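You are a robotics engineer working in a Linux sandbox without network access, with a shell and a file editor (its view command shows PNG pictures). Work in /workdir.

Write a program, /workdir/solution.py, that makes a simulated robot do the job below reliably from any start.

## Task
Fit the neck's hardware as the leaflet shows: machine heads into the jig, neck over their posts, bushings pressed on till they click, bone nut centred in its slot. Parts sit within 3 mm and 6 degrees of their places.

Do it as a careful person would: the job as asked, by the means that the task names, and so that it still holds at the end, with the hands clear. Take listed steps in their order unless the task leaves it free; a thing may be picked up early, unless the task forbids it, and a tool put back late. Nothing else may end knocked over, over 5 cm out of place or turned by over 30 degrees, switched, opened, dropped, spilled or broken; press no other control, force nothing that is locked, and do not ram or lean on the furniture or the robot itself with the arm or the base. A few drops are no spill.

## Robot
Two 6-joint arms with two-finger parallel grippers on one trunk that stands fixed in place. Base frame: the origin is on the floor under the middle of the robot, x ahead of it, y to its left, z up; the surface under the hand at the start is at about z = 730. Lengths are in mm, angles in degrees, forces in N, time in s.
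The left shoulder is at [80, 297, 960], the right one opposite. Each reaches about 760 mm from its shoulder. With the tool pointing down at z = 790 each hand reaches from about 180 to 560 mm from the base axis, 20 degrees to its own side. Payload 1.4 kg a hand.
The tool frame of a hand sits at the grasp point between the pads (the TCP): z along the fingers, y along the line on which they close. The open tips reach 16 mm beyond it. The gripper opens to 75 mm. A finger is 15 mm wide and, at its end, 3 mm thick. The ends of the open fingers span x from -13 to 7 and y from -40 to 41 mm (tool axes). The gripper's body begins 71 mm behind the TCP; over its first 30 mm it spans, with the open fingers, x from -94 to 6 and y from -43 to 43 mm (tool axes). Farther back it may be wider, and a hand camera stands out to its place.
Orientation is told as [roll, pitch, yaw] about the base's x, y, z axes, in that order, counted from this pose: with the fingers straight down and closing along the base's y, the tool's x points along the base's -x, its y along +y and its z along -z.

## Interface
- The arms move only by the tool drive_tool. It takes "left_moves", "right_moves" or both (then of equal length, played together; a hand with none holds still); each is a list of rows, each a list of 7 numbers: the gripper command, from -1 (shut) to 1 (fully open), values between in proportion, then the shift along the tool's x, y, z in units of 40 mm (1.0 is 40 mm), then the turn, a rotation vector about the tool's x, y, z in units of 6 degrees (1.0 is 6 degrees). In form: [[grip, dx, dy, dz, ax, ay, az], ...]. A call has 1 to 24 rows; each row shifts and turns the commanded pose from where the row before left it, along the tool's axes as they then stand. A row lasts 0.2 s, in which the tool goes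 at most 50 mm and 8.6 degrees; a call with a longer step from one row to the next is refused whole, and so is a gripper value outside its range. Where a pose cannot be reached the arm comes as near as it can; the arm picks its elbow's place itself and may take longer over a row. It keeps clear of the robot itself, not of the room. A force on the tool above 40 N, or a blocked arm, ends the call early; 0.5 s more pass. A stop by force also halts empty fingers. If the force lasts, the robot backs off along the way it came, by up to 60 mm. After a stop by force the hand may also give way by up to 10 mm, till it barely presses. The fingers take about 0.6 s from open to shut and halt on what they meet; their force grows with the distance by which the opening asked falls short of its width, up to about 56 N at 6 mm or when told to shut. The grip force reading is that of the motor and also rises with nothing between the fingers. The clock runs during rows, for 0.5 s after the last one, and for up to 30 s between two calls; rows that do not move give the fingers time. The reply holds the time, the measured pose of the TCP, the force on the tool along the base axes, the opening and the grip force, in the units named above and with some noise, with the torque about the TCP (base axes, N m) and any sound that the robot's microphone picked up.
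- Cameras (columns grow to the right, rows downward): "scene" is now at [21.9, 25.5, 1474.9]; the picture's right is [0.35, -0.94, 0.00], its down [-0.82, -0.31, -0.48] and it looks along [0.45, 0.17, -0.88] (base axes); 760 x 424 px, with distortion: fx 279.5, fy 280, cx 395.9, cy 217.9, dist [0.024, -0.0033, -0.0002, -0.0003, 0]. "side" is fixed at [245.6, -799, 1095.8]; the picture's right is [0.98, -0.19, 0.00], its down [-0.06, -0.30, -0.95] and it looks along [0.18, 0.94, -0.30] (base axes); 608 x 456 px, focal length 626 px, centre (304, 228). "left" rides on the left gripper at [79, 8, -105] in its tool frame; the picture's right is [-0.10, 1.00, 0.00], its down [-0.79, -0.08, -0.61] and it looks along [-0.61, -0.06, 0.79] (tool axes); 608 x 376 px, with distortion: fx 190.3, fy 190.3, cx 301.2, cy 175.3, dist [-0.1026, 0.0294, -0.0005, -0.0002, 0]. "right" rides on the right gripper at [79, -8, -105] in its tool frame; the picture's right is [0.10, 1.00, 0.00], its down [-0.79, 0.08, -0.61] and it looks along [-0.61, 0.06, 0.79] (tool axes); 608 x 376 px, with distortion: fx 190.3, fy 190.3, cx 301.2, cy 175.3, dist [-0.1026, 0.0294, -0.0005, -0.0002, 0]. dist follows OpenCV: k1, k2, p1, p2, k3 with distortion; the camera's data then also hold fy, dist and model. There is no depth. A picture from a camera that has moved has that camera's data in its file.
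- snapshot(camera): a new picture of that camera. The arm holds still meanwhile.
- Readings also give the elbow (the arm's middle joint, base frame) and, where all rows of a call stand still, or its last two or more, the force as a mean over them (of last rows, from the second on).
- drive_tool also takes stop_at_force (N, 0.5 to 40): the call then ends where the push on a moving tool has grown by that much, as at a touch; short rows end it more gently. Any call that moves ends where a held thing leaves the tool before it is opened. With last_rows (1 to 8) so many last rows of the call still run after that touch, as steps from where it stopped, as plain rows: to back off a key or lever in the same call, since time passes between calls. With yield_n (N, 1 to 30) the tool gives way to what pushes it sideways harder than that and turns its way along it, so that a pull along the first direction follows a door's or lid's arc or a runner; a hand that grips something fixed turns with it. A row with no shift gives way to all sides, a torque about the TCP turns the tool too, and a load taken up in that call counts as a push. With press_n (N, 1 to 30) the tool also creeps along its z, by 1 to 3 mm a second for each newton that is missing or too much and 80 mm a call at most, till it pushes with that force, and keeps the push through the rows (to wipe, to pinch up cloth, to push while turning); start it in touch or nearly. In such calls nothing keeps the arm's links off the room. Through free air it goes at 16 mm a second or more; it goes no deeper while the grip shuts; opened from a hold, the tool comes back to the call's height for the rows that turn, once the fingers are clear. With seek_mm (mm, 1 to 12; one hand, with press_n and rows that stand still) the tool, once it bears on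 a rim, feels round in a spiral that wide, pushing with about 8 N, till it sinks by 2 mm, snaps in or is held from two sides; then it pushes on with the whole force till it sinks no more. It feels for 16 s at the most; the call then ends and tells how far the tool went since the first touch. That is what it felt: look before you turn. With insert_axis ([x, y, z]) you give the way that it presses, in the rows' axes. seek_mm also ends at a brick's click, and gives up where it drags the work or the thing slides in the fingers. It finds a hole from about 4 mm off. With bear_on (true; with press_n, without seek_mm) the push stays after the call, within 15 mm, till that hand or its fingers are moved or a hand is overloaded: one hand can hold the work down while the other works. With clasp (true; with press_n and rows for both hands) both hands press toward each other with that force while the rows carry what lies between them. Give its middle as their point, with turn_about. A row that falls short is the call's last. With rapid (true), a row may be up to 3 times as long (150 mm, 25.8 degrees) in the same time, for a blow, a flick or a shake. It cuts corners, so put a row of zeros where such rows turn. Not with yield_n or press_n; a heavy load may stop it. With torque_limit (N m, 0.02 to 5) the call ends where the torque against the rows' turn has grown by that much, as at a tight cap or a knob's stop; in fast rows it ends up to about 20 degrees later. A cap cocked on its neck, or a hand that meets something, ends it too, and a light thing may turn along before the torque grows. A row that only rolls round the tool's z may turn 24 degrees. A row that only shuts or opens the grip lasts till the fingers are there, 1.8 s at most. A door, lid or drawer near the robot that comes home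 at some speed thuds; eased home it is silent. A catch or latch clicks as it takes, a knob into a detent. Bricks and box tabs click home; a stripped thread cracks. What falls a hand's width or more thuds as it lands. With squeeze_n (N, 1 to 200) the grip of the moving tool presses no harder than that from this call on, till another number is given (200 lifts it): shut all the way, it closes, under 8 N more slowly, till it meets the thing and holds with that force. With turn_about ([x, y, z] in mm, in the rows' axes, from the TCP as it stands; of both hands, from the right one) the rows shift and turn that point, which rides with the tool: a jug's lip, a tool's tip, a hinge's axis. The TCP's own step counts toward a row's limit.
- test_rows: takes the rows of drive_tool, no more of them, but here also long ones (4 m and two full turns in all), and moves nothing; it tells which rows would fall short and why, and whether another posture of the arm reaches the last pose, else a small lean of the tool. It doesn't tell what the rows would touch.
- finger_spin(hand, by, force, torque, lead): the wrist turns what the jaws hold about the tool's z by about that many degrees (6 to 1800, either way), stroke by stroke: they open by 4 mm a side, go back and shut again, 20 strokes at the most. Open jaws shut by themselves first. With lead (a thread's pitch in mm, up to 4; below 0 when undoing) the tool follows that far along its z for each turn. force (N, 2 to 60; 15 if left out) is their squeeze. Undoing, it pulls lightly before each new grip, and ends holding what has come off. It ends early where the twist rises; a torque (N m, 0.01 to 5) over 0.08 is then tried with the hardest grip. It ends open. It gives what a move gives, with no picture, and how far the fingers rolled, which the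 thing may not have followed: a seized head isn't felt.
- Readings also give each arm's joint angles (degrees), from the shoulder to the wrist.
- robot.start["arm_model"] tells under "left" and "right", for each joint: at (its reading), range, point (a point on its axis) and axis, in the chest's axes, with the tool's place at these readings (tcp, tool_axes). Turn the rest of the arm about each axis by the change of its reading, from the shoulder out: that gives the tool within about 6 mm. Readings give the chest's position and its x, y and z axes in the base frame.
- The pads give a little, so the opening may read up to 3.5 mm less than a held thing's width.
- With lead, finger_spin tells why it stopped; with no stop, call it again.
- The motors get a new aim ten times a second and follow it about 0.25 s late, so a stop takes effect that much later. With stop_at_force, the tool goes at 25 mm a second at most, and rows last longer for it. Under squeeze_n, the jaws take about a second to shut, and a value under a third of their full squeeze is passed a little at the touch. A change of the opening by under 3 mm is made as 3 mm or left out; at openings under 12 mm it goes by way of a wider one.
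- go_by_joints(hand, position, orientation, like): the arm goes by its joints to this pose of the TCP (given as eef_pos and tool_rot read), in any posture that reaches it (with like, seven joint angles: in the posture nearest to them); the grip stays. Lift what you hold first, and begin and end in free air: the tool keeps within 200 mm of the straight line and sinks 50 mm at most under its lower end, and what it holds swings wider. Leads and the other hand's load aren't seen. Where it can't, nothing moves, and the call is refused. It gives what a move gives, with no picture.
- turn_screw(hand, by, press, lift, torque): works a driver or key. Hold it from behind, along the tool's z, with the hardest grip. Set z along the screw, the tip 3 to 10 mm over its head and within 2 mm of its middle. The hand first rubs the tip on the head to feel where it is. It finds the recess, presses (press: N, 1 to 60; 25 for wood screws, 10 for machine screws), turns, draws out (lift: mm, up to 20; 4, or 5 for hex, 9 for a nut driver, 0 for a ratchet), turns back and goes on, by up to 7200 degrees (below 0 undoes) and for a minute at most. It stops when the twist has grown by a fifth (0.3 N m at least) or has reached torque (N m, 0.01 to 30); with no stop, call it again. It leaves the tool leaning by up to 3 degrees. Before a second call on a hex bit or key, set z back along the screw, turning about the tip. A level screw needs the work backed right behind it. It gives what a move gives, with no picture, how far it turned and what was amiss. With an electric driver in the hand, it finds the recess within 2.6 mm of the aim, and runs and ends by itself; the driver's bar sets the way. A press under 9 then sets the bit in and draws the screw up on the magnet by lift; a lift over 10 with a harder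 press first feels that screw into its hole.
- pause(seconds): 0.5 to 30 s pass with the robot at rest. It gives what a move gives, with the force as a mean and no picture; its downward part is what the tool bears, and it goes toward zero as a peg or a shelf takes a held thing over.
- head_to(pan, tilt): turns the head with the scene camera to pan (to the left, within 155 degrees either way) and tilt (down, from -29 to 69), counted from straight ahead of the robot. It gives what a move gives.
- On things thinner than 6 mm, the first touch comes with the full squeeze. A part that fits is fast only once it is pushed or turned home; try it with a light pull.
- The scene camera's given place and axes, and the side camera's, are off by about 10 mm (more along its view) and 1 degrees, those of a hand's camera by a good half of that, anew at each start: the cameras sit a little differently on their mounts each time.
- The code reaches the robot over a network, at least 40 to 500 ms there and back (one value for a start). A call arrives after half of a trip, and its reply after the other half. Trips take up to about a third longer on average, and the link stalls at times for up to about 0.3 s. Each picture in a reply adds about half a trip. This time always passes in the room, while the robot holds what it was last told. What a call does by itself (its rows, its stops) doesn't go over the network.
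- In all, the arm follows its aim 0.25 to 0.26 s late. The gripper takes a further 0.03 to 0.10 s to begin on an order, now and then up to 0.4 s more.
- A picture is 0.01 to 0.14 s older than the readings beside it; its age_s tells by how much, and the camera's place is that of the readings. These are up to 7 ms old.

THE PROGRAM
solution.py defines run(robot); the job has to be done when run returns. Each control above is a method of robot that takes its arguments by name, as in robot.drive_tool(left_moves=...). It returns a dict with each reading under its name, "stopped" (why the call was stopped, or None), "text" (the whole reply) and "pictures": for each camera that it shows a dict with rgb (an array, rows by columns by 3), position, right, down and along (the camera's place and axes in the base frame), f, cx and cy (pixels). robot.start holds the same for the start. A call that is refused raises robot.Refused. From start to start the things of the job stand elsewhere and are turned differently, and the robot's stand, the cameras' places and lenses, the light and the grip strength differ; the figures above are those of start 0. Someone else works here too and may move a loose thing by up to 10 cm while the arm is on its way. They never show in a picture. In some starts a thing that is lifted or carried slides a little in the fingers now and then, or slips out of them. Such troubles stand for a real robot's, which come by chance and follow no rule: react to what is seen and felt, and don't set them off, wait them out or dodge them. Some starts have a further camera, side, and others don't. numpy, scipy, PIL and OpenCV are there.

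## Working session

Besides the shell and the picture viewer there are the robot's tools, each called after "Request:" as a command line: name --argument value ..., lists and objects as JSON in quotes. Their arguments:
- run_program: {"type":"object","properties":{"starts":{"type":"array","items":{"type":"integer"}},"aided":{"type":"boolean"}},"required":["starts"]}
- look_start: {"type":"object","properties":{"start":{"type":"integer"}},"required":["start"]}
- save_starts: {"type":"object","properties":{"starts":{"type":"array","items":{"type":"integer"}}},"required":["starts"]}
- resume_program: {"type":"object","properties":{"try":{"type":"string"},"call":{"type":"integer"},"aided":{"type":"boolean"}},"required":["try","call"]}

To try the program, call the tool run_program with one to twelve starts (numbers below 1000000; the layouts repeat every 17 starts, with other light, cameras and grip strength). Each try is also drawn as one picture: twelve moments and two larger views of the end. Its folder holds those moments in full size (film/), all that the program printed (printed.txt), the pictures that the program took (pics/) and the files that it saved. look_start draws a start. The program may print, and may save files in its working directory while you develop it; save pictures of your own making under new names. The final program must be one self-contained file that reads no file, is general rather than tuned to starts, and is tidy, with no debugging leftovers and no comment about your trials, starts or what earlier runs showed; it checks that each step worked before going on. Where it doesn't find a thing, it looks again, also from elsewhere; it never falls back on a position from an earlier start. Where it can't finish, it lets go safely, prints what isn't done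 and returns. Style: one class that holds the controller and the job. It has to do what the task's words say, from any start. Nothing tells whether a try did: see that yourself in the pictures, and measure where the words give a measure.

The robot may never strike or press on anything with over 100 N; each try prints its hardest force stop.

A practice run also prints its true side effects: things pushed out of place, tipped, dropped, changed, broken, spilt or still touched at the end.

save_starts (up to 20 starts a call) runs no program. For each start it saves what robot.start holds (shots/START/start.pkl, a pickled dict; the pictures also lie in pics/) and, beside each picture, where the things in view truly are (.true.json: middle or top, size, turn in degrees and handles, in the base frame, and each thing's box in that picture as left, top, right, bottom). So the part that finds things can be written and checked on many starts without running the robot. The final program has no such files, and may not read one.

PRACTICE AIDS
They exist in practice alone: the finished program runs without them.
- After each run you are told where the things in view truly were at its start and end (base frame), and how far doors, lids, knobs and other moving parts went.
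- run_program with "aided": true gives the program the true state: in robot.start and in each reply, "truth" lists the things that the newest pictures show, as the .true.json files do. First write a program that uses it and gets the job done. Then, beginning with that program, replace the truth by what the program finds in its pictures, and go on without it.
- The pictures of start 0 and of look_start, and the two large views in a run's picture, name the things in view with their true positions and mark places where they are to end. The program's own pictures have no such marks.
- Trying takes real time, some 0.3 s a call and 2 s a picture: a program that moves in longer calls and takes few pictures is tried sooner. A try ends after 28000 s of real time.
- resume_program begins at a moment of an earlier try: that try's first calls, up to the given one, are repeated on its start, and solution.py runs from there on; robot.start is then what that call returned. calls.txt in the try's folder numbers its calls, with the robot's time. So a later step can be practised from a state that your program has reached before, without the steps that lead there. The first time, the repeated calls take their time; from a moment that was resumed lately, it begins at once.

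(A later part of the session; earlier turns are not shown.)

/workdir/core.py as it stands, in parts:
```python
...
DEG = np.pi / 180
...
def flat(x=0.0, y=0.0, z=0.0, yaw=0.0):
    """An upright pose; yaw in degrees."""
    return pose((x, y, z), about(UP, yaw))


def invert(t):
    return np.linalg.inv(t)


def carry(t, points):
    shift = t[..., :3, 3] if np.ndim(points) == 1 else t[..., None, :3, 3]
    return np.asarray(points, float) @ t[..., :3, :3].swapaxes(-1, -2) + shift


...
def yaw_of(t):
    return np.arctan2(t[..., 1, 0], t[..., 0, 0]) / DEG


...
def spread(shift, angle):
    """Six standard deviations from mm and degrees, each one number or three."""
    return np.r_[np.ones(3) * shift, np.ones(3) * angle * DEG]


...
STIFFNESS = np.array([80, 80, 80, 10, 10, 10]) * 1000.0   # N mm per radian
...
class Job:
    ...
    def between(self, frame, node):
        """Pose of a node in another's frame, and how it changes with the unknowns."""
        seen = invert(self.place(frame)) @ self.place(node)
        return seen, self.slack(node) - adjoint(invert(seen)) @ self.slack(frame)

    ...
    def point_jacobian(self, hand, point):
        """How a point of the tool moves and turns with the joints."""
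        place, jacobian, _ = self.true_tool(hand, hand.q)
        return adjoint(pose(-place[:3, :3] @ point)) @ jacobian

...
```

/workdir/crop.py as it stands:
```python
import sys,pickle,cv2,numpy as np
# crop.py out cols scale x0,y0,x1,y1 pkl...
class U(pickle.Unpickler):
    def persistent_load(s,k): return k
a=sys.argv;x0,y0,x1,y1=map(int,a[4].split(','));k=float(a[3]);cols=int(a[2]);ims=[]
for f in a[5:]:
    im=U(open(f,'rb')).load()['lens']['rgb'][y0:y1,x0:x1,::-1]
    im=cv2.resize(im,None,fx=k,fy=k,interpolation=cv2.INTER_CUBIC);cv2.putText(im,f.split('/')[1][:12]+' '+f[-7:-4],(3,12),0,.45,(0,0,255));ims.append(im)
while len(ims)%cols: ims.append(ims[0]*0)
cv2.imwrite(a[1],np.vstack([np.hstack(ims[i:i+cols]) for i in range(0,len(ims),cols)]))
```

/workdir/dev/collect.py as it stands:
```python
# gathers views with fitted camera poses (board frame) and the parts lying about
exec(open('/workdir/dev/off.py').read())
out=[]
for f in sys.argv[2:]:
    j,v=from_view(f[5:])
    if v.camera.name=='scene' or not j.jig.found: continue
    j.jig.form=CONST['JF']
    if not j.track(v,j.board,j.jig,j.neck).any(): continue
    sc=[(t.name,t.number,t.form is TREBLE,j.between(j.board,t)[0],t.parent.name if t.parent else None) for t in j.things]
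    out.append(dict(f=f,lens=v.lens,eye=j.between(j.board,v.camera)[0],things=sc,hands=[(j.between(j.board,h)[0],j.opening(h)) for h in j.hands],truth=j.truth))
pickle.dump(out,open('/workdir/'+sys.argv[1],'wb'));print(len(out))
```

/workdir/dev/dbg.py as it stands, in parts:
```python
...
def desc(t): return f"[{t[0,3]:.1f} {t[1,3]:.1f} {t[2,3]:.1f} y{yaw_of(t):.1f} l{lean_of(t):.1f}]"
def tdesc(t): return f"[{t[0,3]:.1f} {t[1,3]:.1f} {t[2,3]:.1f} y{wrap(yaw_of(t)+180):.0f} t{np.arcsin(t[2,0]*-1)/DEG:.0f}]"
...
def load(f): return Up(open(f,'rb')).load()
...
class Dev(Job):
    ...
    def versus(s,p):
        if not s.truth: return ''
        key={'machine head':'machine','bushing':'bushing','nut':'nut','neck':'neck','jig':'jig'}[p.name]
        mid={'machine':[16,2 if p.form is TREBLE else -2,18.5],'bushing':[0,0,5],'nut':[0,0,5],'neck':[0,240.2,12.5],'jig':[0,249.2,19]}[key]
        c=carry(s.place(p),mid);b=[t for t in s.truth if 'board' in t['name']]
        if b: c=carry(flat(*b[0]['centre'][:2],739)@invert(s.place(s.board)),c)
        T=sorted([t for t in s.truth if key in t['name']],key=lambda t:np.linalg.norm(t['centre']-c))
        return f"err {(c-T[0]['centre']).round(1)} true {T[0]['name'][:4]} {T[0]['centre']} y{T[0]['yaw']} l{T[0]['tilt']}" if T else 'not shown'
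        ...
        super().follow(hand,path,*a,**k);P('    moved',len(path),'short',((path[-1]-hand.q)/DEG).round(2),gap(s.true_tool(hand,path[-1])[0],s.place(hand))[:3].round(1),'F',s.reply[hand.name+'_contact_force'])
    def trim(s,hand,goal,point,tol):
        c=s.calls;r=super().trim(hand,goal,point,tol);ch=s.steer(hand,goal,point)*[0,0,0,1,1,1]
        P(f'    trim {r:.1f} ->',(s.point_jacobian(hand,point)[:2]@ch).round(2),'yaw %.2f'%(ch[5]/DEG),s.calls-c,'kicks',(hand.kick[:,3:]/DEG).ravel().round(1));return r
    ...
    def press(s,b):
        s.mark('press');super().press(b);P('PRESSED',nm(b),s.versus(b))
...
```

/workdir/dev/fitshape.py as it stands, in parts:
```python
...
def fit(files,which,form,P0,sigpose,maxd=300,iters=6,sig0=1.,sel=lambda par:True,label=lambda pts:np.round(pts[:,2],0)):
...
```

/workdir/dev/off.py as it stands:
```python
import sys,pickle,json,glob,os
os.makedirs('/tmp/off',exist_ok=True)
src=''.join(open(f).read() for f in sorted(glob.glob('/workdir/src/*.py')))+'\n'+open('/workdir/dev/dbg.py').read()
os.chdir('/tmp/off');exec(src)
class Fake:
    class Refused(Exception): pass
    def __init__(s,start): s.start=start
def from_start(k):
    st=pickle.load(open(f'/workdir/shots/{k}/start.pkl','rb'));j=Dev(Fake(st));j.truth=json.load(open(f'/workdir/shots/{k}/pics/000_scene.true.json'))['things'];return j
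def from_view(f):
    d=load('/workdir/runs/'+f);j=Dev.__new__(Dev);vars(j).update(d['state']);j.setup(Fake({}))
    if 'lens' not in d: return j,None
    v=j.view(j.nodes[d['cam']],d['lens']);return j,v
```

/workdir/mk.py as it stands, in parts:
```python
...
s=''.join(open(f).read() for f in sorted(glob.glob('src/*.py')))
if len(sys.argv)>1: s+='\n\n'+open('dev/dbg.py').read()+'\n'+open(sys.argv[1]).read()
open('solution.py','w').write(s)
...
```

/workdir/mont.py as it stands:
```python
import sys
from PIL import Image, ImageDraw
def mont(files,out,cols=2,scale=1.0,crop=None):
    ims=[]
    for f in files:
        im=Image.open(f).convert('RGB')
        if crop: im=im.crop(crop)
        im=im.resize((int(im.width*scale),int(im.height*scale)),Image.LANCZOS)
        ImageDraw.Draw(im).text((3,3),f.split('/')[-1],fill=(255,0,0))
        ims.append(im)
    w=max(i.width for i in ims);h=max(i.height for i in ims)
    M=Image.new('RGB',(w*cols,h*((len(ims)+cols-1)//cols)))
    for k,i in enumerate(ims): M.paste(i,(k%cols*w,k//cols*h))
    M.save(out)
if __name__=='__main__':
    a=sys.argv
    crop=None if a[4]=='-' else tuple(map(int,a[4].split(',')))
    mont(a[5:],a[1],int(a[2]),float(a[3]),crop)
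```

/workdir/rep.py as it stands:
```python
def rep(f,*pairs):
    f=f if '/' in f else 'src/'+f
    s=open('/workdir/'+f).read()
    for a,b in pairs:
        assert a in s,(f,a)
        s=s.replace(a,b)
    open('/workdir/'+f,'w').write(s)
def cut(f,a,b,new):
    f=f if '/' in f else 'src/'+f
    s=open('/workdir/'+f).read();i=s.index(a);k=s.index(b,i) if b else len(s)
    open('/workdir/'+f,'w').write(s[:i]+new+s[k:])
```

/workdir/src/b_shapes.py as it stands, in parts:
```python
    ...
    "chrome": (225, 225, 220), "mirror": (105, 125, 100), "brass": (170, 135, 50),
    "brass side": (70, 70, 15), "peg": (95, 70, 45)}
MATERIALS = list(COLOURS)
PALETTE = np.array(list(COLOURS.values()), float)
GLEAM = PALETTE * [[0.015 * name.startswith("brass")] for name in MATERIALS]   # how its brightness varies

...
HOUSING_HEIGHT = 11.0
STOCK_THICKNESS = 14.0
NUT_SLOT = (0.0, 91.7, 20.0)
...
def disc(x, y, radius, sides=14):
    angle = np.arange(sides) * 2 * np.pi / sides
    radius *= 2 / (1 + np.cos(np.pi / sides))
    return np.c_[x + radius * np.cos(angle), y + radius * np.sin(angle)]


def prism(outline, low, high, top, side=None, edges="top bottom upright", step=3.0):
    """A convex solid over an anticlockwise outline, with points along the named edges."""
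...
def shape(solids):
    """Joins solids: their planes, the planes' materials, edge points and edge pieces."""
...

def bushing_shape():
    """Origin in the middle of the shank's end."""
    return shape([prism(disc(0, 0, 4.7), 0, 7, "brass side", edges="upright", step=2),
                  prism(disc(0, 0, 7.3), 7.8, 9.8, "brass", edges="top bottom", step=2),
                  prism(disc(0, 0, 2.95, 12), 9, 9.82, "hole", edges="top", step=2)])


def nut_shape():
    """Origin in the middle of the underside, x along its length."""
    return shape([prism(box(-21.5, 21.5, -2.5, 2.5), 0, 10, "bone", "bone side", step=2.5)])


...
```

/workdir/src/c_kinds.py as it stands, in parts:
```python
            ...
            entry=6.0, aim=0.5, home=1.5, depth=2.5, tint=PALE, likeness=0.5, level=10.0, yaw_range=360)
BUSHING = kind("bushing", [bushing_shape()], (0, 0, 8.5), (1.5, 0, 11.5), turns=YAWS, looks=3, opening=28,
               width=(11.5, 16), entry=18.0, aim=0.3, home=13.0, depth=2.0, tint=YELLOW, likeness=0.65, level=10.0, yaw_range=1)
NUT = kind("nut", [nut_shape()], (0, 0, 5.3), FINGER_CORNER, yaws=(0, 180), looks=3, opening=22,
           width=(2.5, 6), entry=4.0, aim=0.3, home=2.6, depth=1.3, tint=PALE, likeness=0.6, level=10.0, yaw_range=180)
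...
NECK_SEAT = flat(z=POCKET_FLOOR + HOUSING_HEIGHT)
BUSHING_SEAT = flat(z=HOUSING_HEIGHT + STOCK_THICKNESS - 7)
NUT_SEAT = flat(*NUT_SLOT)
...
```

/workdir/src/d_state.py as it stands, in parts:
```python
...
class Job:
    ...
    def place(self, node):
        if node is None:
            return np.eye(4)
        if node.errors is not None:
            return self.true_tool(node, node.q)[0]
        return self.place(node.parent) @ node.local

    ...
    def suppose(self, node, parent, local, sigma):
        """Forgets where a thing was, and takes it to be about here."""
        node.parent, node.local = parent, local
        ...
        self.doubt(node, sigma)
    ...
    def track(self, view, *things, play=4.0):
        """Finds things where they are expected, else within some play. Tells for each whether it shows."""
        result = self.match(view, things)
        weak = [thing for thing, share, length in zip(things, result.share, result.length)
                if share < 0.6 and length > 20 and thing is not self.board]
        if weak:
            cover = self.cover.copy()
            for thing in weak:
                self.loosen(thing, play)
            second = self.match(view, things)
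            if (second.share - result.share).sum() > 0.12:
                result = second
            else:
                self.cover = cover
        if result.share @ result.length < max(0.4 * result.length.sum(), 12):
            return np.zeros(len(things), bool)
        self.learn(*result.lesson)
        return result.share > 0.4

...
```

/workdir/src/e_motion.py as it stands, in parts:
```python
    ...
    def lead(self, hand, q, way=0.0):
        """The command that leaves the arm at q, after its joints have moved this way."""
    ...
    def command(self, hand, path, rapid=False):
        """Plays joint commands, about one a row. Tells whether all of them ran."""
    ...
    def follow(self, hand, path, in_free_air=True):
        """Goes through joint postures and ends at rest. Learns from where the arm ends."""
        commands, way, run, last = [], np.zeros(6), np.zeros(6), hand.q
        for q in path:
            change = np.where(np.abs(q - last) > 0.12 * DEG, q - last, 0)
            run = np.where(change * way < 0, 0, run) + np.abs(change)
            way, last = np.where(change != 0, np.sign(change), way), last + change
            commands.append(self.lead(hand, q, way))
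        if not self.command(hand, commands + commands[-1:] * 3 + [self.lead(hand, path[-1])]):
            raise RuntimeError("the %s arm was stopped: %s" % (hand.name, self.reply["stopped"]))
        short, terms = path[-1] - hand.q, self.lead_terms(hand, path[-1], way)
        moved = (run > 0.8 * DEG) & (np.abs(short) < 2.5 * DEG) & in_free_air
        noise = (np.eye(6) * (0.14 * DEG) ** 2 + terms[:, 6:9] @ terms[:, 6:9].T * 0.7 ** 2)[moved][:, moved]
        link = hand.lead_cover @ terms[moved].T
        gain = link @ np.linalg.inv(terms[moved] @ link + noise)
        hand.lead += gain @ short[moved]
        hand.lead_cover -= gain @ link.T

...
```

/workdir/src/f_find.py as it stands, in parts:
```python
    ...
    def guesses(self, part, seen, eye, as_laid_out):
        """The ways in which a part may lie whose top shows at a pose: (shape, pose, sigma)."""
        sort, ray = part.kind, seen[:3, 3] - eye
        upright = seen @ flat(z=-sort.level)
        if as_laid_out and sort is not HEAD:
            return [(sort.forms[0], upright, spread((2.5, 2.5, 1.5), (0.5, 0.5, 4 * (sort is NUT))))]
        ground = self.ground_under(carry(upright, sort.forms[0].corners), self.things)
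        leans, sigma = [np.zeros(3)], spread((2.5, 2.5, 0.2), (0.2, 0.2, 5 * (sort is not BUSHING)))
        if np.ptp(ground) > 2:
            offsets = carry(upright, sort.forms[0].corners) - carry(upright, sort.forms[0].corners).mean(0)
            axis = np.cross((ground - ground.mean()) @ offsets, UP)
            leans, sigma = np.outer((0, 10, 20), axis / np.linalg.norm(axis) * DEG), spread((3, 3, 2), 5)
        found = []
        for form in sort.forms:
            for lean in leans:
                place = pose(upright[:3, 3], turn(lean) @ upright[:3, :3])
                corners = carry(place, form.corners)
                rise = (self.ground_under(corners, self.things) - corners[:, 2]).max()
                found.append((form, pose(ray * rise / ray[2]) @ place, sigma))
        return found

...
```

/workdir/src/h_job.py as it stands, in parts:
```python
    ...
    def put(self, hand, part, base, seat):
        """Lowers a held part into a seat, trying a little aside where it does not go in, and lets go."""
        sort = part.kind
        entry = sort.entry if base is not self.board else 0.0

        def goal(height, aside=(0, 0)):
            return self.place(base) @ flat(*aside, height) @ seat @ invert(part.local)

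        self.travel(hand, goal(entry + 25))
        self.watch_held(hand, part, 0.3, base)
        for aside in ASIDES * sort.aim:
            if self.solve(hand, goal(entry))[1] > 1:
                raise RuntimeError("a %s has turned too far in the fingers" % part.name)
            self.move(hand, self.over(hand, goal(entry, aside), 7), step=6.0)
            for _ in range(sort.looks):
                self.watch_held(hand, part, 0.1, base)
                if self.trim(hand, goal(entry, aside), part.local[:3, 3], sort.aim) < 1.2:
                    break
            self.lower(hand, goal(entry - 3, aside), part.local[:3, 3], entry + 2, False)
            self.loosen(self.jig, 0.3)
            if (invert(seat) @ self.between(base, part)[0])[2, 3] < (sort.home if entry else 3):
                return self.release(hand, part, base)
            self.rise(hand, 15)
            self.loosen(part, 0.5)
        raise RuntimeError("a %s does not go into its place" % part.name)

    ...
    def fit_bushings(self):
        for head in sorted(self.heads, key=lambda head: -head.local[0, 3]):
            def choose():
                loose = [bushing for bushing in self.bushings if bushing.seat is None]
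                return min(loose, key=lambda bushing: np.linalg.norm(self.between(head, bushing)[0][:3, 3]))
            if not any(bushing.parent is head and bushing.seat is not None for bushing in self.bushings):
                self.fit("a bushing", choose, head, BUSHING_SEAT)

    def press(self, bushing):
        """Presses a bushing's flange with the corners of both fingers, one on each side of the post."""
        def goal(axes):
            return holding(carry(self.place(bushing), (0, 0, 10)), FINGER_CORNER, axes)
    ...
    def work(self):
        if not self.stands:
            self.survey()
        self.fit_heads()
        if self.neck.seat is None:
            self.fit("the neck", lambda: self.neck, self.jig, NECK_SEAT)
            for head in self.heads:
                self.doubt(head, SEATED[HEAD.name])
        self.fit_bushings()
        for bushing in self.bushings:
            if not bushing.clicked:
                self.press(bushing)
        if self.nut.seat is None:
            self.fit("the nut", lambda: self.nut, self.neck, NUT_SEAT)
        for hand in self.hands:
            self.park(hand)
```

```bash
cd /workdir && grep -nE "MARK|PLAN|TROUBLE|CARRIED|release|!!|trim" runs/023_start9/log.txt | cut -c1-200
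```

```text
1:MARK carry call=216 t=386.5
2:PLAN bush19 [386.9 97.5 747.9 y0.1 l0.0] right from [385.1 95.7 767.7 y45 t20] to bass9 [499.8 -92.3 792.7 y15 t20] cpu 0.8
15:    trim 1.7 -> [0.55 0.37] yaw 0.15 2 kicks [1.4 1.2 2.2 1.4 1.5 1.4]
23:    trim 0.5 -> [ 0.17 -0.41] yaw 0.02 0 kicks [1.4 1.2 2.2 1.4 1.5 1.4]
46:    trim 1.5 -> [-0.11  0.1 ] yaw 0.07 1 kicks [1.4 1.2 2.2 1.4 1.4 1.4]
53:    trim 0.7 -> [-0.    0.32] yaw 0.17 1 kicks [1.4 1.1 2.2 1.4 1.4 1.4]
64:    trim 1.2 -> [0.08 0.22] yaw 0.32 1 kicks [1.5 1.1 1.9 1.4 1.4 1.4]
72:    trim 0.2 -> [-0.01  0.32] yaw 0.20 0 kicks [1.5 1.1 1.9 1.4 1.4 1.4]
82:    trim 0.9 -> [-0.92  0.59] yaw 0.27 8 kicks [1.1 1.2 1.6 2.  1.5 1.2]
84:   release bush19 on bass9 [2.8 0.2 22.8 y-29.8 l0.3] w 13.6
87:CARRIED bush19 True
88:MARK carry call=264 t=475.1
89:PLAN bush15 [343.6 97.7 748.0 y0.0 l0.0] right from [342.6 96.6 768.0 y45 t15] to bass11 [500.6 -165.9 792.9 y15 t15] cpu 0.6
100:    trim 1.3 -> [-0.12  0.65] yaw -0.11 1 kicks [1.1 1.3 1.6 2.  1.5 1.2]
108:    trim 0.4 -> [-0.3   0.12] yaw -0.10 0 kicks [1.1 1.3 1.6 2.  1.5 1.2]
134:    trim 1.5 -> [-0.22  0.17] yaw -0.06 1 kicks [1.1 1.3 1.6 2.  1.5 1.2]
142:    trim 0.6 -> [ 0.01 -0.1 ] yaw 0.12 3 kicks [1.1 1.3 1.6 2.  1.5 1.2]
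153:    trim 1.6 -> [ 0.   -0.34] yaw -0.11 2 kicks [1.1 1.2 1.6 2.  1.5 1.2]
161:    trim 0.8 -> [-0.06 -0.2 ] yaw -0.21 2 kicks [1.1 1.2 1.6 2.  1.5 1.2]
163:   release bush15 on bass11 [1.7 1.0 22.7 y-30.2 l0.8] w 13.6
166:CARRIED bush15 True
167:MARK carry call=300 t=538.8
168:PLAN bush18 [386.1 138.7 747.7 y-0.0 l0.0] right from [384.3 136.9 767.5 y45 t20] to bass14 [499.4 -128.7 792.8 y15 t20] cpu 0.4
179:    trim 1.3 -> [-0.16  0.33] yaw -0.05 2 kicks [1.3 1.4 1.6 2.  1.5 1.2]
203:    trim 0.5 -> [0.03 0.36] yaw 0.31 3 kicks [1.4 1.2 1.4 2.  1.5 1.2]
213:    trim 1.0 -> [-0.15 -0.11] yaw 0.03 5 kicks [1.1 1.2 1.4 2.  1.5 1.2]
223:    trim 0.7 -> [-0.29  0.14] yaw 0.01 1 kicks [1.2 1.1 1.4 2.  1.5 1.2]
233:    trim 1.0 -> [ 0.11 -0.01] yaw 0.02 4 kicks [1.5 1.3 1.4 2.  1.5 1.2]
244:    trim 0.5 -> [0.19 0.24] yaw 0.10 2 kicks [1.4 1.2 1.4 1.8 1.5 1.2]
254:    trim 0.9 -> [ 0.15 -0.27] yaw -0.20 2 kicks [1.4 1.2 1.4 1.8 1.4 1.2]
264:    trim 1.7 -> [-0.17 -0.02] yaw -0.01 3 kicks [1.3 1.2 1.4 1.8 1.5 1.2]
271:    trim 0.8 -> [ 0.07 -0.09] yaw -0.00 1 kicks [1.3 1.3 1.4 1.8 1.5 1.2]
273:   release bush18 on bass14 [2.4 1.8 25.8 y-30.0 l0.4] w 13.6
276:CARRIED bush18 True
277:MARK carry call=365 t=656.5
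278:PLAN bush17 [343.0 138.7 748.0 y-0.0 l0.0] right from [341.7 136.5 767.8 y60 t20] to treb10 [457.5 -92.2 792.8 y30 t20] cpu 0.4
289:    trim 0.5 -> [ 0.15 -0.44] yaw -0.04 0 kicks [1.3 1.3 1.4 1.8 1.5 1.2]
313:    trim 0.4 -> [-0.18  0.03] yaw -0.12 1 kicks [1.3 1.3 1.4 2.  1.4 1.2]
323:    trim 1.4 -> [0.08 0.11] yaw -0.09 1 kicks [1.3 1.3 1.4 2.  1.5 1.2]
331:    trim 0.3 -> [ 0.25 -0.19] yaw -0.03 0 kicks [1.3 1.3 1.4 2.  1.5 1.2]
341:    trim 2.3 -> [-0.55 -0.55] yaw -0.03 8 kicks [1.2 1.1 1.4 1.8 1.4 1.2]
348:    trim 1.0 -> [-0.26 -0.04] yaw -0.01 3 kicks [1.4 1.2 1.4 1.7 1.4 1.2]
359:    trim 2.2 -> [-0.04 -0.22] yaw -0.07 3 kicks [1.3 1.2 1.4 1.7 1.6 1.2]
367:    trim 0.4 -> [0.12 0.17] yaw -0.04 3 kicks [1.5 1.2 1.4 1.4 1.7 1.2]
369:   release bush17 on treb10 [-2.7 -0.9 25.0 y150.0 l0.9] w 12.6
372:CARRIED bush17 True
373:MARK carry call=419 t=747.1
374:PLAN bush20 [385.5 179.4 747.9 y-0.0 l0.0] right from [383.3 175.6 767.2 y60 t30] to treb12 [455.5 -165.8 792.1 y15 t30] cpu 0.3
385:    trim 1.7 -> [ 0.58 -0.39] yaw -0.51 2 kicks [1.5 1.2 1.4 1.4 1.6 1.2]
408:    trim 1.9 -> [-0.28  0.05] yaw 0.05 1 kicks [1.4 1.2 1.4 1.4 1.7 1.2]
416:    trim 0.4 -> [ 0.08 -0.27] yaw -0.09 6 kicks [1.5 0.9 1.4 1.1 1.7 1.2]
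417:   !! stopped in row 12 (right hand): the force on the tool passed its limit at 40 N (the readings are from after the stop); the commanded pose is now the measured one ['stopped in row 12 (right h
418:TROUBLE the right arm was stopped: None
458:    if s.troubles>=globals().get('MAXTROUBLE',99): raise KeyError('too much trouble: %s'%e)
462:MARK end call=449 t=793.3
```

```bash
cd /workdir && grep -vE "match boar" runs/023_start9/log.txt | cut -c1-250 | sed -n '/call=419/,/TROUBLE/p' | tail -22; python mont.py v/b.png 4 2.3 520,220,690,390 runs/023_start9/im/0{65,67,69,71}.jpg;  python crop.py v/c.png 4 4.6 260,110,345,195 runs/023_start9/im/0{65,67,69,71}.pkl; python mont.py v/b.png 1 1 - v/b.png v/c.png
```

```text
    moved 22 short [-0.17 -0.46 -0.13  0.36 -0.29 -0.52] [ 0.7 -0.7  3.5] F [0.2, 0.6, -1.1]
VIEW 106 right t=775.5 call=436 cpu=36 [455.6 -163.8 832.6 y15 t31]
    match treb12 [0.93] [70.] surp 0.4 [ 0.18 -0.29 -0.01  0.02  0.03  0.4 ]
      treb12 True [75.7 -279.6 15.0 y-179.6 l0.1] err [-10.6  15.7   1.4] true treb [454.0, -182.0, 772.0] y-90.0 l0
    match bush20 [0.6] [35.] surp 0.4 [-0.01  0.05  0.12 -0.45  0.15  0.02]
      bush20 True [74.6 -278.8 72.2 y-45.5 l0.6] err [-7.7 15.6 -0.8] true bras [466.0, -179.0, 818.0] y42.0 l1
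    moved 5 short [ 0.05  0.11 -0.1  -0.31  0.28  0.02] [1.7 0.1 0.2] F [-0.7, -0.4, -0.6]
VIEW 107 right t=778.6 call=438 cpu=37 [457.2 -164.3 817.9 y15 t33]
    match treb12 [0.9] [82.] surp 0.4 [ 0.08 -0.13  0.   -0.01  0.03  0.1 ]
      treb12 True [75.7 -279.5 15.0 y-179.5 l0.1] err [-10.7  15.8   1.4] true treb [454.0, -182.0, 772.0] y-90.0 l0
    match bush20 [0.63] [34.] surp 0.4 [-0.05  0.   -0.   -0.51  0.24  0.  ]
      bush20 True [76.6 -278.4 57.9 y-44.3 l0.3] err [-6.7 15.9 -0.2] true bras [467.0, -179.0, 803.0] y43.0 l2
    trim 1.9 -> [-0.28  0.05] yaw 0.05 1 kicks [1.4 1.2 1.4 1.4 1.7 1.2]
VIEW 108 right t=781.7 call=441 cpu=37 [459.1 -164.2 818.5 y15 t33]
    match treb12 [0.88] [84.] surp 0.3 [-0.02 -0.03  0.06 -0.03 -0.    0.09]
      treb12 True [75.7 -279.5 15.0 y-179.4 l0.1] err [-10.6  15.8   1.4] true treb [454.0, -182.0, 772.0] y-90.0 l0
    match bush20 [0.55] [35.] surp 0.3 [-0.03  0.   -0.02 -0.49  0.21  0.01]
    match bush20 [0.64] [21.] surp 1.1 [ -0.39  -1.17   0.73 -10.14   4.74   0.34]
      bush20 True [78.8 -278.6 58.7 y-44.5 l0.3] err [-6.6 16.8 -0.4] true bras [469.0, -180.0, 804.0] y43.0 l3
    trim 0.4 -> [ 0.08 -0.27] yaw -0.09 6 kicks [1.5 0.9 1.4 1.1 1.7 1.2]
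   !! stopped in row 12 (right hand): the force on the tool passed its limit at 40 N (the readings are from after the stop); the commanded pose is now the measured one ['stopped in row 12 (right hand): the force on the tool passed its limit at 40 N (
TROUBLE the right arm was stopped: None
```

View /workdir/v/b.png

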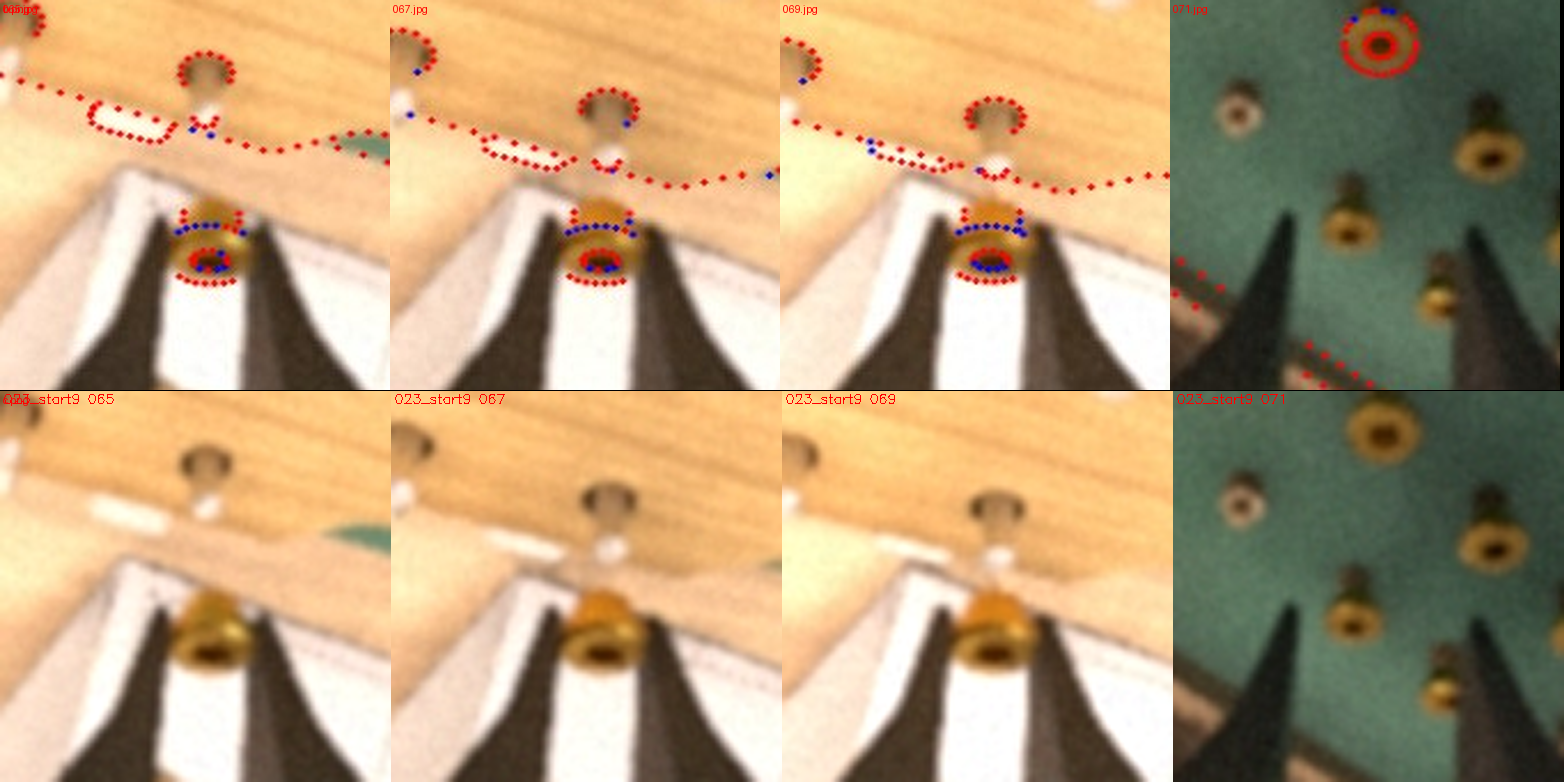

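```bash
cd /workdir && cat > t.py <<'E'
exec(open('/workdir/dev/off.py').read())
j,_=from_view('023_start9/im/c449.pkl')
print(j.reply['text'][:1500])
h=j.hands[1];b=j.nodes[20]
print(desc(j.between(j.nodes[12],b)[0]),tdesc(j.between(j.jig,h)[0]))
J=j.point_jacobian(h,b.local[:3,3])[:3];C=J/STIFFNESS@J.T;print(np.linalg.eigh(C), np.linalg.inv(C))
E
python t.py; ls runs/023_start9/film; tail -12 runs/023_start9/calls.txt
```

```text
time_s: 793.3
left_eef_pos: [346.3, 402.3, 934.1]
left_tool_rot: [-1.2, 4.5, 12.8]
left_contact_force: [0.1, 0.2, 0.6]
left_wrist_torque: [0.0, 0.01, -0.01]
left_gripper_width: 74.9
left_grasp_force: 0.1
left_joint angles: [-19.2, 21.7, 0.0, 90.1, 72.8, 89.3, -6.4]
left_elbow: [171.1, 339.0, 1204.9]
right_eef_pos: [472.3, -181.5, 788.8]
right_tool_rot: [-0.7, -29.1, 15.9]
right_contact_force: [-1.3, -1.5, 2.4]
right_wrist_torque: [0.03, 0.03, 0.03]
right_gripper_width: 12.6
right_grasp_force: 57.6
right_joint angles: [16.4, 31.8, 0.0, 112.6, 6.5, 90.9, 0.4]
right_elbow: [213.1, -255.0, 1183.9]
chest position: [0.0, -0.1, 959.9]
chest axes: [[1.0, 0.0, 0.0001], [0.0, 1.0, 0.0], [-0.0001, 0.0, 1.0]]
head pan, tilt: [10.9, 64.6]
stops so far: 1, the hardest at 40 N
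[-3.2 -0.8 22.9 y134.9 l0.5] [-21.1 -36.5 58.0 y16 t32]
EighResult(eigenvalues=array([ 1.11,  6.12, 11.66]), eigenvectors=array([[-0.51,  0.27, -0.82],
       [-0.14, -0.96, -0.24],
       [ 0.85,  0.01, -0.53]])) [[ 0.3   0.04 -0.35]
 [ 0.04  0.17 -0.09]
 [-0.35 -0.09  0.67]]
00_326s.png
01_363s.png
02_382s.png
03_427s.png
04_451s.png
05_500s.png
06_528s.png
07_586s.png
08_617s.png
09_687s.png
10_725s.png
11_793s.png
438 778.7 s snapshot
439 780.4 s drive_tool
440 780.5 s snapshot
441 781.7 s pause
442 783.5 s drive_tool
443 784.7 s drive_tool
444 785.9 s drive_tool
445 787.1 s drive_tool
446 788.3 s drive_tool
447 789.5 s drive_tool
448 792.5 s drive_tool
449 793.3 s go_by_joints
```

View /workdir/runs/023_start9/film.png

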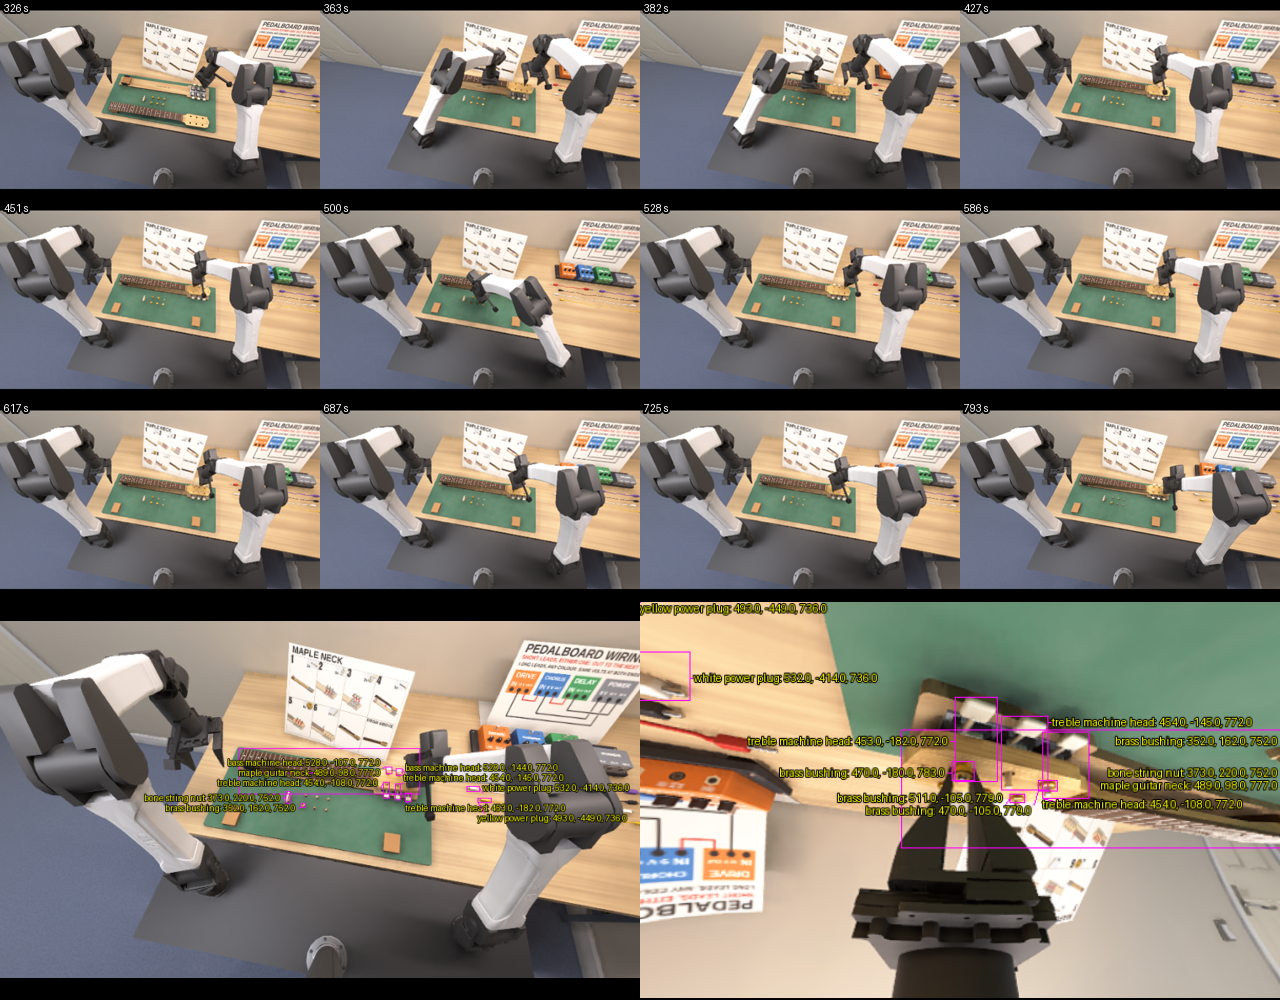

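```bash
cd /workdir && grep -B1 -A3 "^VIEW" runs/023_start9/log.txt | grep -E "^VIEW|bush.. (True|False)" | paste - - | awk '{print $2,$7,$8,$9,$10,$11,$12,$14,$15,$16}' | head -50 | tr '\n' ';'; python dev/collect.py v/bu2.pkl runs/023_start9/im/0{61,62,63,64,71,72,73,74,80,81,82,92,93,94}.pkl runs/023_start9/im/10{3,4,5}.pkl
```

```text
61 [384.7 95.9 821.8 y45 t20] bush19 [1.9 -17.2 6.9;62 [389.4 101.8 786.1 y45 t22] VIEW right t=414.2 call=230;True l0.1] err [ 0.8 1.4 -1.2] bras [394.0, 82.0,;True l0.7] err [ 1.3 1.3 -0.8] bras [395.0, 84.0,;66 [500.8 -90.0 820.9 y16 t22] VIEW right t=434.2 call=241;68 [498.8 -91.1 818.7 y15 t24] VIEW right t=446.6 call=248;70 [501.1 -91.4 819.6 y16 t25] VIEW right t=480.4 call=267;True l0.0] err [ 1.5 0.6 -1.6] bras [352.0, 82.0,;True l0.1] err [ 1.4 0.6 -1.8] bras [352.0, 82.0,;True l0.1] err [ 1.3 0.7 -1.8] bras [352.0, 82.0,;75 [498.3 -165.7 834.3 y15 t15] VIEW right t=509.8 call=283;77 [503.4 -165.6 819.9 y15 t17] VIEW right t=524.4 call=292;79 [502.4 -165.1 819.1 y15 t18] VIEW right t=545.7 call=304;True l0.0] err [ 1.8 1.5 -1. true bras [394.0,;True l0.1] err [ 1.9 1.6 -1.6] bras [394.0, 122.0,;True l0.9] err [ 1.1 1.7 -1.9] bras [394.0, 122.0,;84 [499.6 -128.4 820.4 y16 t23] VIEW right t=580.0 call=323;86 [500.0 -128.1 819.3 y16 t24] VIEW right t=605.6 call=337;88 [499.7 -127.7 820.6 y16 t26] VIEW right t=631.3 call=351;90 [498.5 -128.5 816.7 y16 t28] VIEW right t=647.1 call=361;92 [341.6 137.6 822.3 y60 t20] bush17 [-40.9 23.3 6.5;93 [346.1 142.5 784.6 y60 t22] bush17 [-40.9 23.3 6.4;94 [340.8 136.0 784.9 y60 t20] bush17 [-41.8 21.9 24.3;95 [455.8 -91.0 835.5 y30 t21] VIEW right t=685.0 call=381;97 [458.8 -90.1 819.2 y30 t23] VIEW right t=697.0 call=388;99 [456.9 -91.1 820.6 y30 t25] VIEW right t=716.5 call=401;101 [459.7 -90.4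 815.6 y30 t26] VIEW right t=735.1 call=413;103 [385.6 174.4 824.9 y60 t30] bush20 [2.0 64.1 6.2;104 [384.9 178.6 777.3 y60 t31] bush20 [1.9 64.1 6.4;105 [384.7 179.7 788.4 y60 t31] bush20 [3.0 66.0 28.3;106 [455.6 -163.8 832.6 y15 t31] VIEW right t=778.6 call=438;108 [459.1 -164.2 818.5 y15 t33]    ;17
```

```bash
cd /workdir && cat > t.py <<'E'
exec(open('/workdir/dev/fitshape.py').read())
V=pickle.load(open('/workdir/v/bu.pkl','rb'))+pickle.load(open('/workdir/v/bu2.pkl','rb'))
for v in V:
    T=[]
    for n,num,t,q,par in v['things']:
        if n=='bushing' and par=='board':
            g=np.array([(x,y,8.) for x in(-42,0) for y in(-18,22,62)]);q=flat(*g[np.linalg.norm(g-q[:3,3],axis=1).argmin()])
        T.append((n,num,t,q,par))
    v['things']=T
pickle.dump(V,open('/workdir/v/bu3.pkl','wb'))
def form(R,zt,zb,rh,zh,rs):
    return shape([prism(disc(0, 0, rs), 0, zb, "brass side", edges="", step=20),
                  prism(disc(0, 0, R,24), zb, zt, "brass", edges="top bottom", step=20),
                  prism(disc(0, 0, rh, 12), 9, zt+.02, "hole", edges="top", step=20)])
for maxd in (170,230):
  fit(['v/bu3.pkl'],'bushing',form,dict(R=7.3,zt=9.8,zb=7.8,rh=2.95,zh=0,rs=4.7),np.r_[.35,.35,.15,1e-3,1e-3,1e-3],maxd=maxd,sel=lambda p:p=='board',label=lambda p:[(round(z),round(r)) for z,r in zip(p[:,2],np.hypot(p[:,0],p[:,1]))])
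E
python t.py;  python crop.py v/c.png 4 9 280,110,325,165 runs/023_start9/im/0{62,72,81,93}.pkl runs/023_start9/im/104.pkl runs/022_start9/im/063.pkl runs/023_start9/im/0{73,82}.pkl
```

```text
35 {'R': '7.14+-0.04', 'zt': '9.60+-0.08', 'zb': '8.44+-0.10', 'rh': '2.82+-0.04', 'zh': '0.00+-1.00', 'rs': '4.70+-1.00'}
{'(10, 7)': '955 0.79 0.32', '(8, 7)': '866 0.63 0.47', '(10, 3)': '763 0.96 0.32'} [ 0.04  0.    0.   -0.    0.    0.  ]
114 {'R': '7.16+-0.03', 'zt': '9.50+-0.05', 'zb': '8.42+-0.06', 'rh': '2.76+-0.03', 'zh': '0.00+-1.00', 'rs': '4.70+-1.00'}
{'(9, 7)': '2682 0.79 0.39', '(8, 7)': '2336 0.66 0.48', '(10, 3)': '1988 0.92 0.35'} [ 0.07 -0.    0.   -0.    0.   -0.  ]
```

View /workdir/v/c.png

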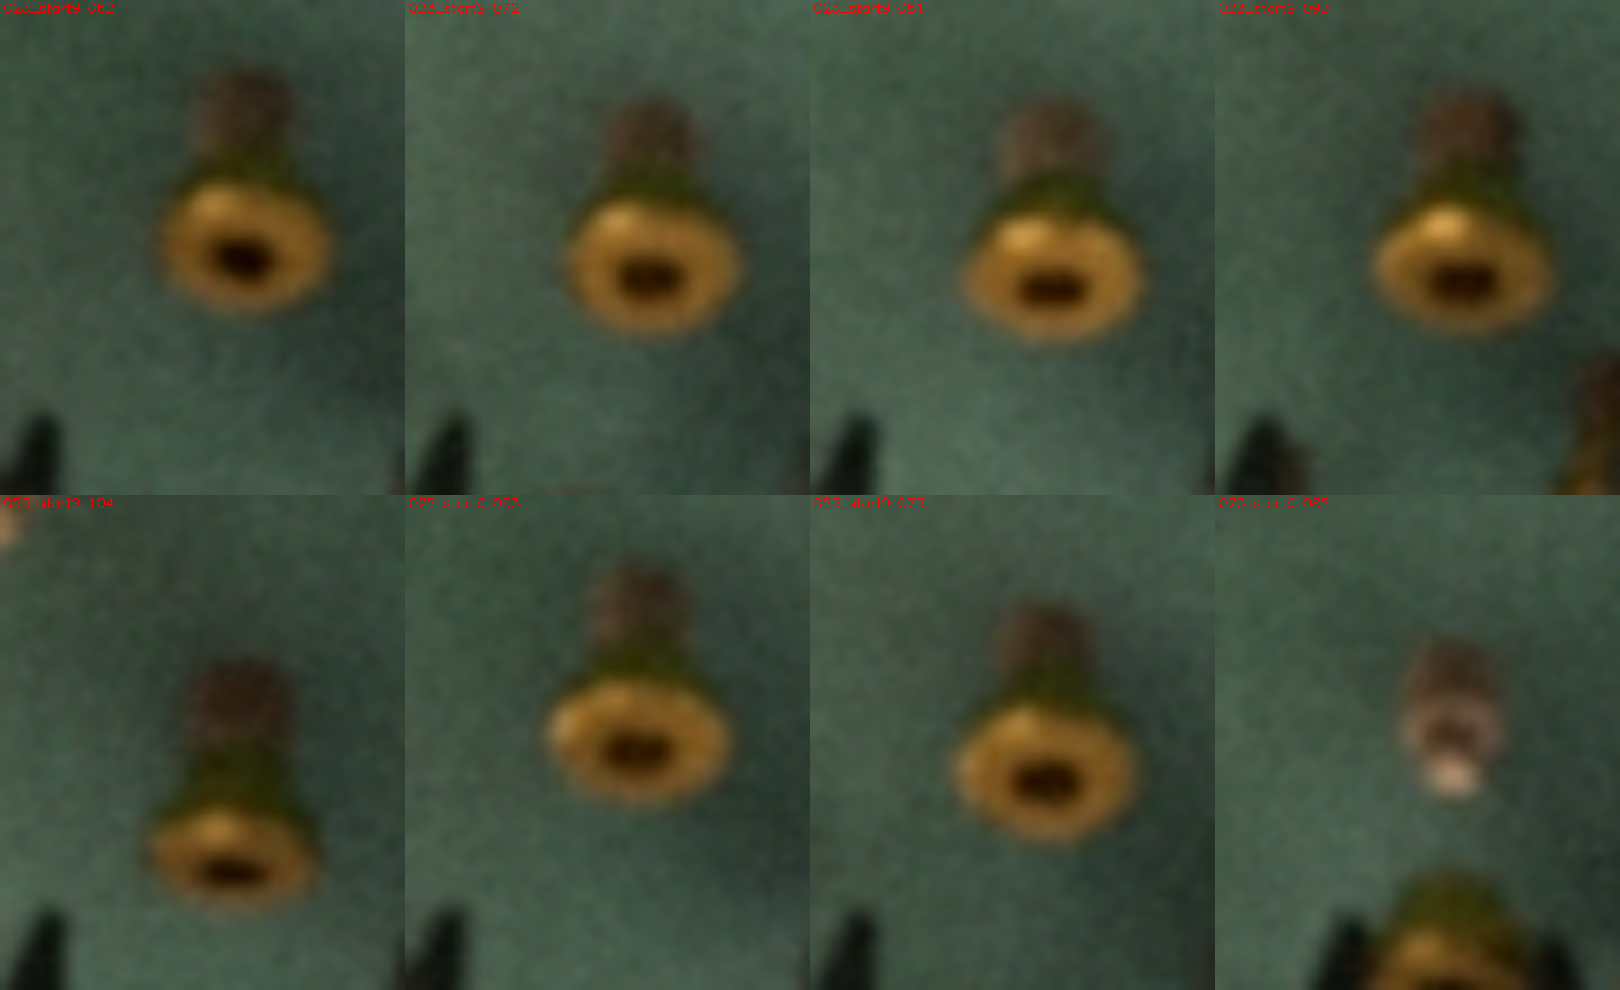

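```bash
cd /workdir && cat > t.py <<'E'
exec(open('/workdir/dev/fitshape.py').read())
def form(R,zt,zb,rh,z0,rs):
    return shape([prism(disc(0, 0, rs), z0, zb, "brass", edges="upright", step=3),
                  prism(disc(0, 0, R,24), zb, zt, "brass", edges="top bottom", step=20),
                  prism(disc(0, 0, rh, 12), 9, zt+.02, "hole", edges="top", step=20)])
for maxd in (170,230):
  fit(['v/bu3.pkl'],'bushing',form,dict(R=7.3,zt=9.7,zb=7.4,rh=2.85,z0=0,rs=4.7),np.r_[.35,.35,.15,1e-3,1e-3,1e-3],maxd=maxd,sel=lambda p:p=='board',label=lambda p:[(round(z),round(r)) for z,r in zip(p[:,2],np.hypot(p[:,0],p[:,1]))])
E
python t.py
```

```text
35 {'R': '7.04+-0.04', 'zt': '9.66+-0.08', 'zb': '6.09+-0.15', 'rh': '2.83+-0.04', 'z0': '-0.00+-1.00', 'rs': '4.70+-0.14'}
{'(10, 7)': '941 0.79 0.32', '(6, 7)': '405 0.82 0.29', '(10, 3)': '764 0.96 0.29', '(2, 5)': '83 0.49 0.32'} [ 0.04  0.01 -0.   -0.    0.    0.  ]
114 {'R': '7.02+-0.03', 'zt': '9.59+-0.05', 'zb': '5.91+-0.10', 'rh': '2.77+-0.03', 'z0': '-0.00+-1.00', 'rs': '4.74+-0.09'}
{'(10, 7)': '2599 0.79 0.39', '(6, 7)': '1056 0.84 0.34', '(10, 3)': '1995 0.92 0.31', '(1, 5)': '227 0.64 0.38'} [ 0.08  0.01 -0.   -0.    0.    0.  ]
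```

```bash
cd /workdir && cat > t.py <<'E'
from rep import *
cut('b_shapes.py','def bushing_shape','def nut_shape','''def bushing_shape():
    """Origin in the middle of the shank's end."""
    return shape([prism(disc(0, 0, 4.7), 0, SHANK_LENGTH, "brass", edges="bottom upright", step=2),
                  prism(disc(0, 0, 7.03, 18), SHANK_LENGTH, 9.65, "brass", edges="top bottom"),
                  prism(disc(0, 0, 2.82, 12), 9, 9.67, "hole", edges="top")])


''')
rep('b_shapes.py',('STOCK_THICKNESS = 14.0','STOCK_THICKNESS, SHANK_LENGTH = 14.0, 6.0'),('\n    "brass side": (70, 70, 15), "peg": (95, 70, 45)}','}'),('(170, 135, 50),}','(170, 135, 50)}'),
 ('0.015 * name.startswith("brass")','0.015 * (name == "brass")'))
rep('c_kinds.py',('STOCK_THICKNESS - 7','STOCK_THICKNESS - SHANK_LENGTH'),('(0, 0, 8.5), (1.5, 0, 11.5)','(0, 0, 8.3), (1.5, 0, 11.5)'),('entry=18.0, aim=0.3, home=13.0','entry=18.0, aim=0.35, home=12.0'))
rep('f_find.py',('spread((2.5, 2.5, 1.5), (0.5, 0.5, 4 * (sort is NUT)))','spread((2.5, 2.5, 0.1), (0.5, 0.5, 4 * (sort is NUT)))'))
rep('d_state.py',('''            if (second.share - result.share).sum() > 0.12:
''','''            gain = second.share * second.length / np.maximum(second.length, result.length + 1e-6) - result.share
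            if gain.sum() > 0.12:
'''))
rep('e_motion.py',('''        if not self.command(hand, commands + commands[-1:] * 3 + [self.lead(hand, path[-1])]):
''','''        if not self.command(hand, commands + commands[-1:] * 3 + [self.lead(hand, path[-1])]) and in_free_air:
'''))
rep('h_job.py',('''                self.fit("a bushing", choose, head, BUSHING_SEAT)
''','''                self.fit("a bushing", choose, head, BUSHING_SEAT)
            for bushing in self.bushings:
                if bushing.seat is not None and not bushing.clicked:
                    self.press(bushing)
'''),('''        for bushing in self.bushings:
            if not bushing.clicked:
                self.press(bushing)
        if self.nut''','''        if self.nut'''),('sort.aim) < 1.2','sort.aim) < 1.5'),('entry + 2, False)','entry, False)'))
rep('dev/dbg.py',('''    def trim(s,hand,goal,point,tol):
''','''    def command(s,hand,path,rapid=False):
        q=hand.q;r=super().command(hand,path,rapid)
        if len(path)==3: print(*((path[0]-path[1])/DEG).round(2)[3:],*((hand.q-q)/DEG).round(2)[3:],*(q/DEG).round()[3:],hand.name,file=open('kicks.txt','a'))
        return r
    def trim(s,hand,goal,point,tol):
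'''),("""        if b: c=carry(flat(*b[0]['centre'][:2],739)@invert(s.place(s.board)),c)
""","""        if b: s.bc=b[0]['centre'][:2]
        if hasattr(s,'bc'): c=carry(flat(*s.bc,739)@invert(s.place(s.board)),c)
"""))
E
python t.py; grep -n "brass" src/*.py; cat > dev/y3.py <<'E'
RESUME='022_start9/im/c216.pkl'
MAXTROUBLE=1
def script(j):
    j.troubles=0
    for b in j.bushings: j.suppose(b,j.board,flat(*b.local[:2,3],8),spread((1.5,1.5,.1),(.5,.5,0)))
    j.suppose(j.nut,j.board,flat(*j.nut.local[:2,3],8,yaw_of(j.nut.local)),spread((1.5,1.5,.1),(.5,.5,2)))
    j.work()
E
python mk.py dev/y3.py
```

```text
src/b_shapes.py:10:    "chrome": (225, 225, 220), "mirror": (105, 125, 100), "brass": (170, 135, 50)}
src/b_shapes.py:13:GLEAM = PALETTE * [[0.015 * (name == "brass")] for name in MATERIALS]   # how its brightness varies
src/b_shapes.py:136:    return shape([prism(disc(0, 0, 4.7), 0, SHANK_LENGTH, "brass", edges="bottom upright", step=2),
src/b_shapes.py:137:                  prism(disc(0, 0, 7.03, 18), SHANK_LENGTH, 9.65, "brass", edges="top bottom"),
```

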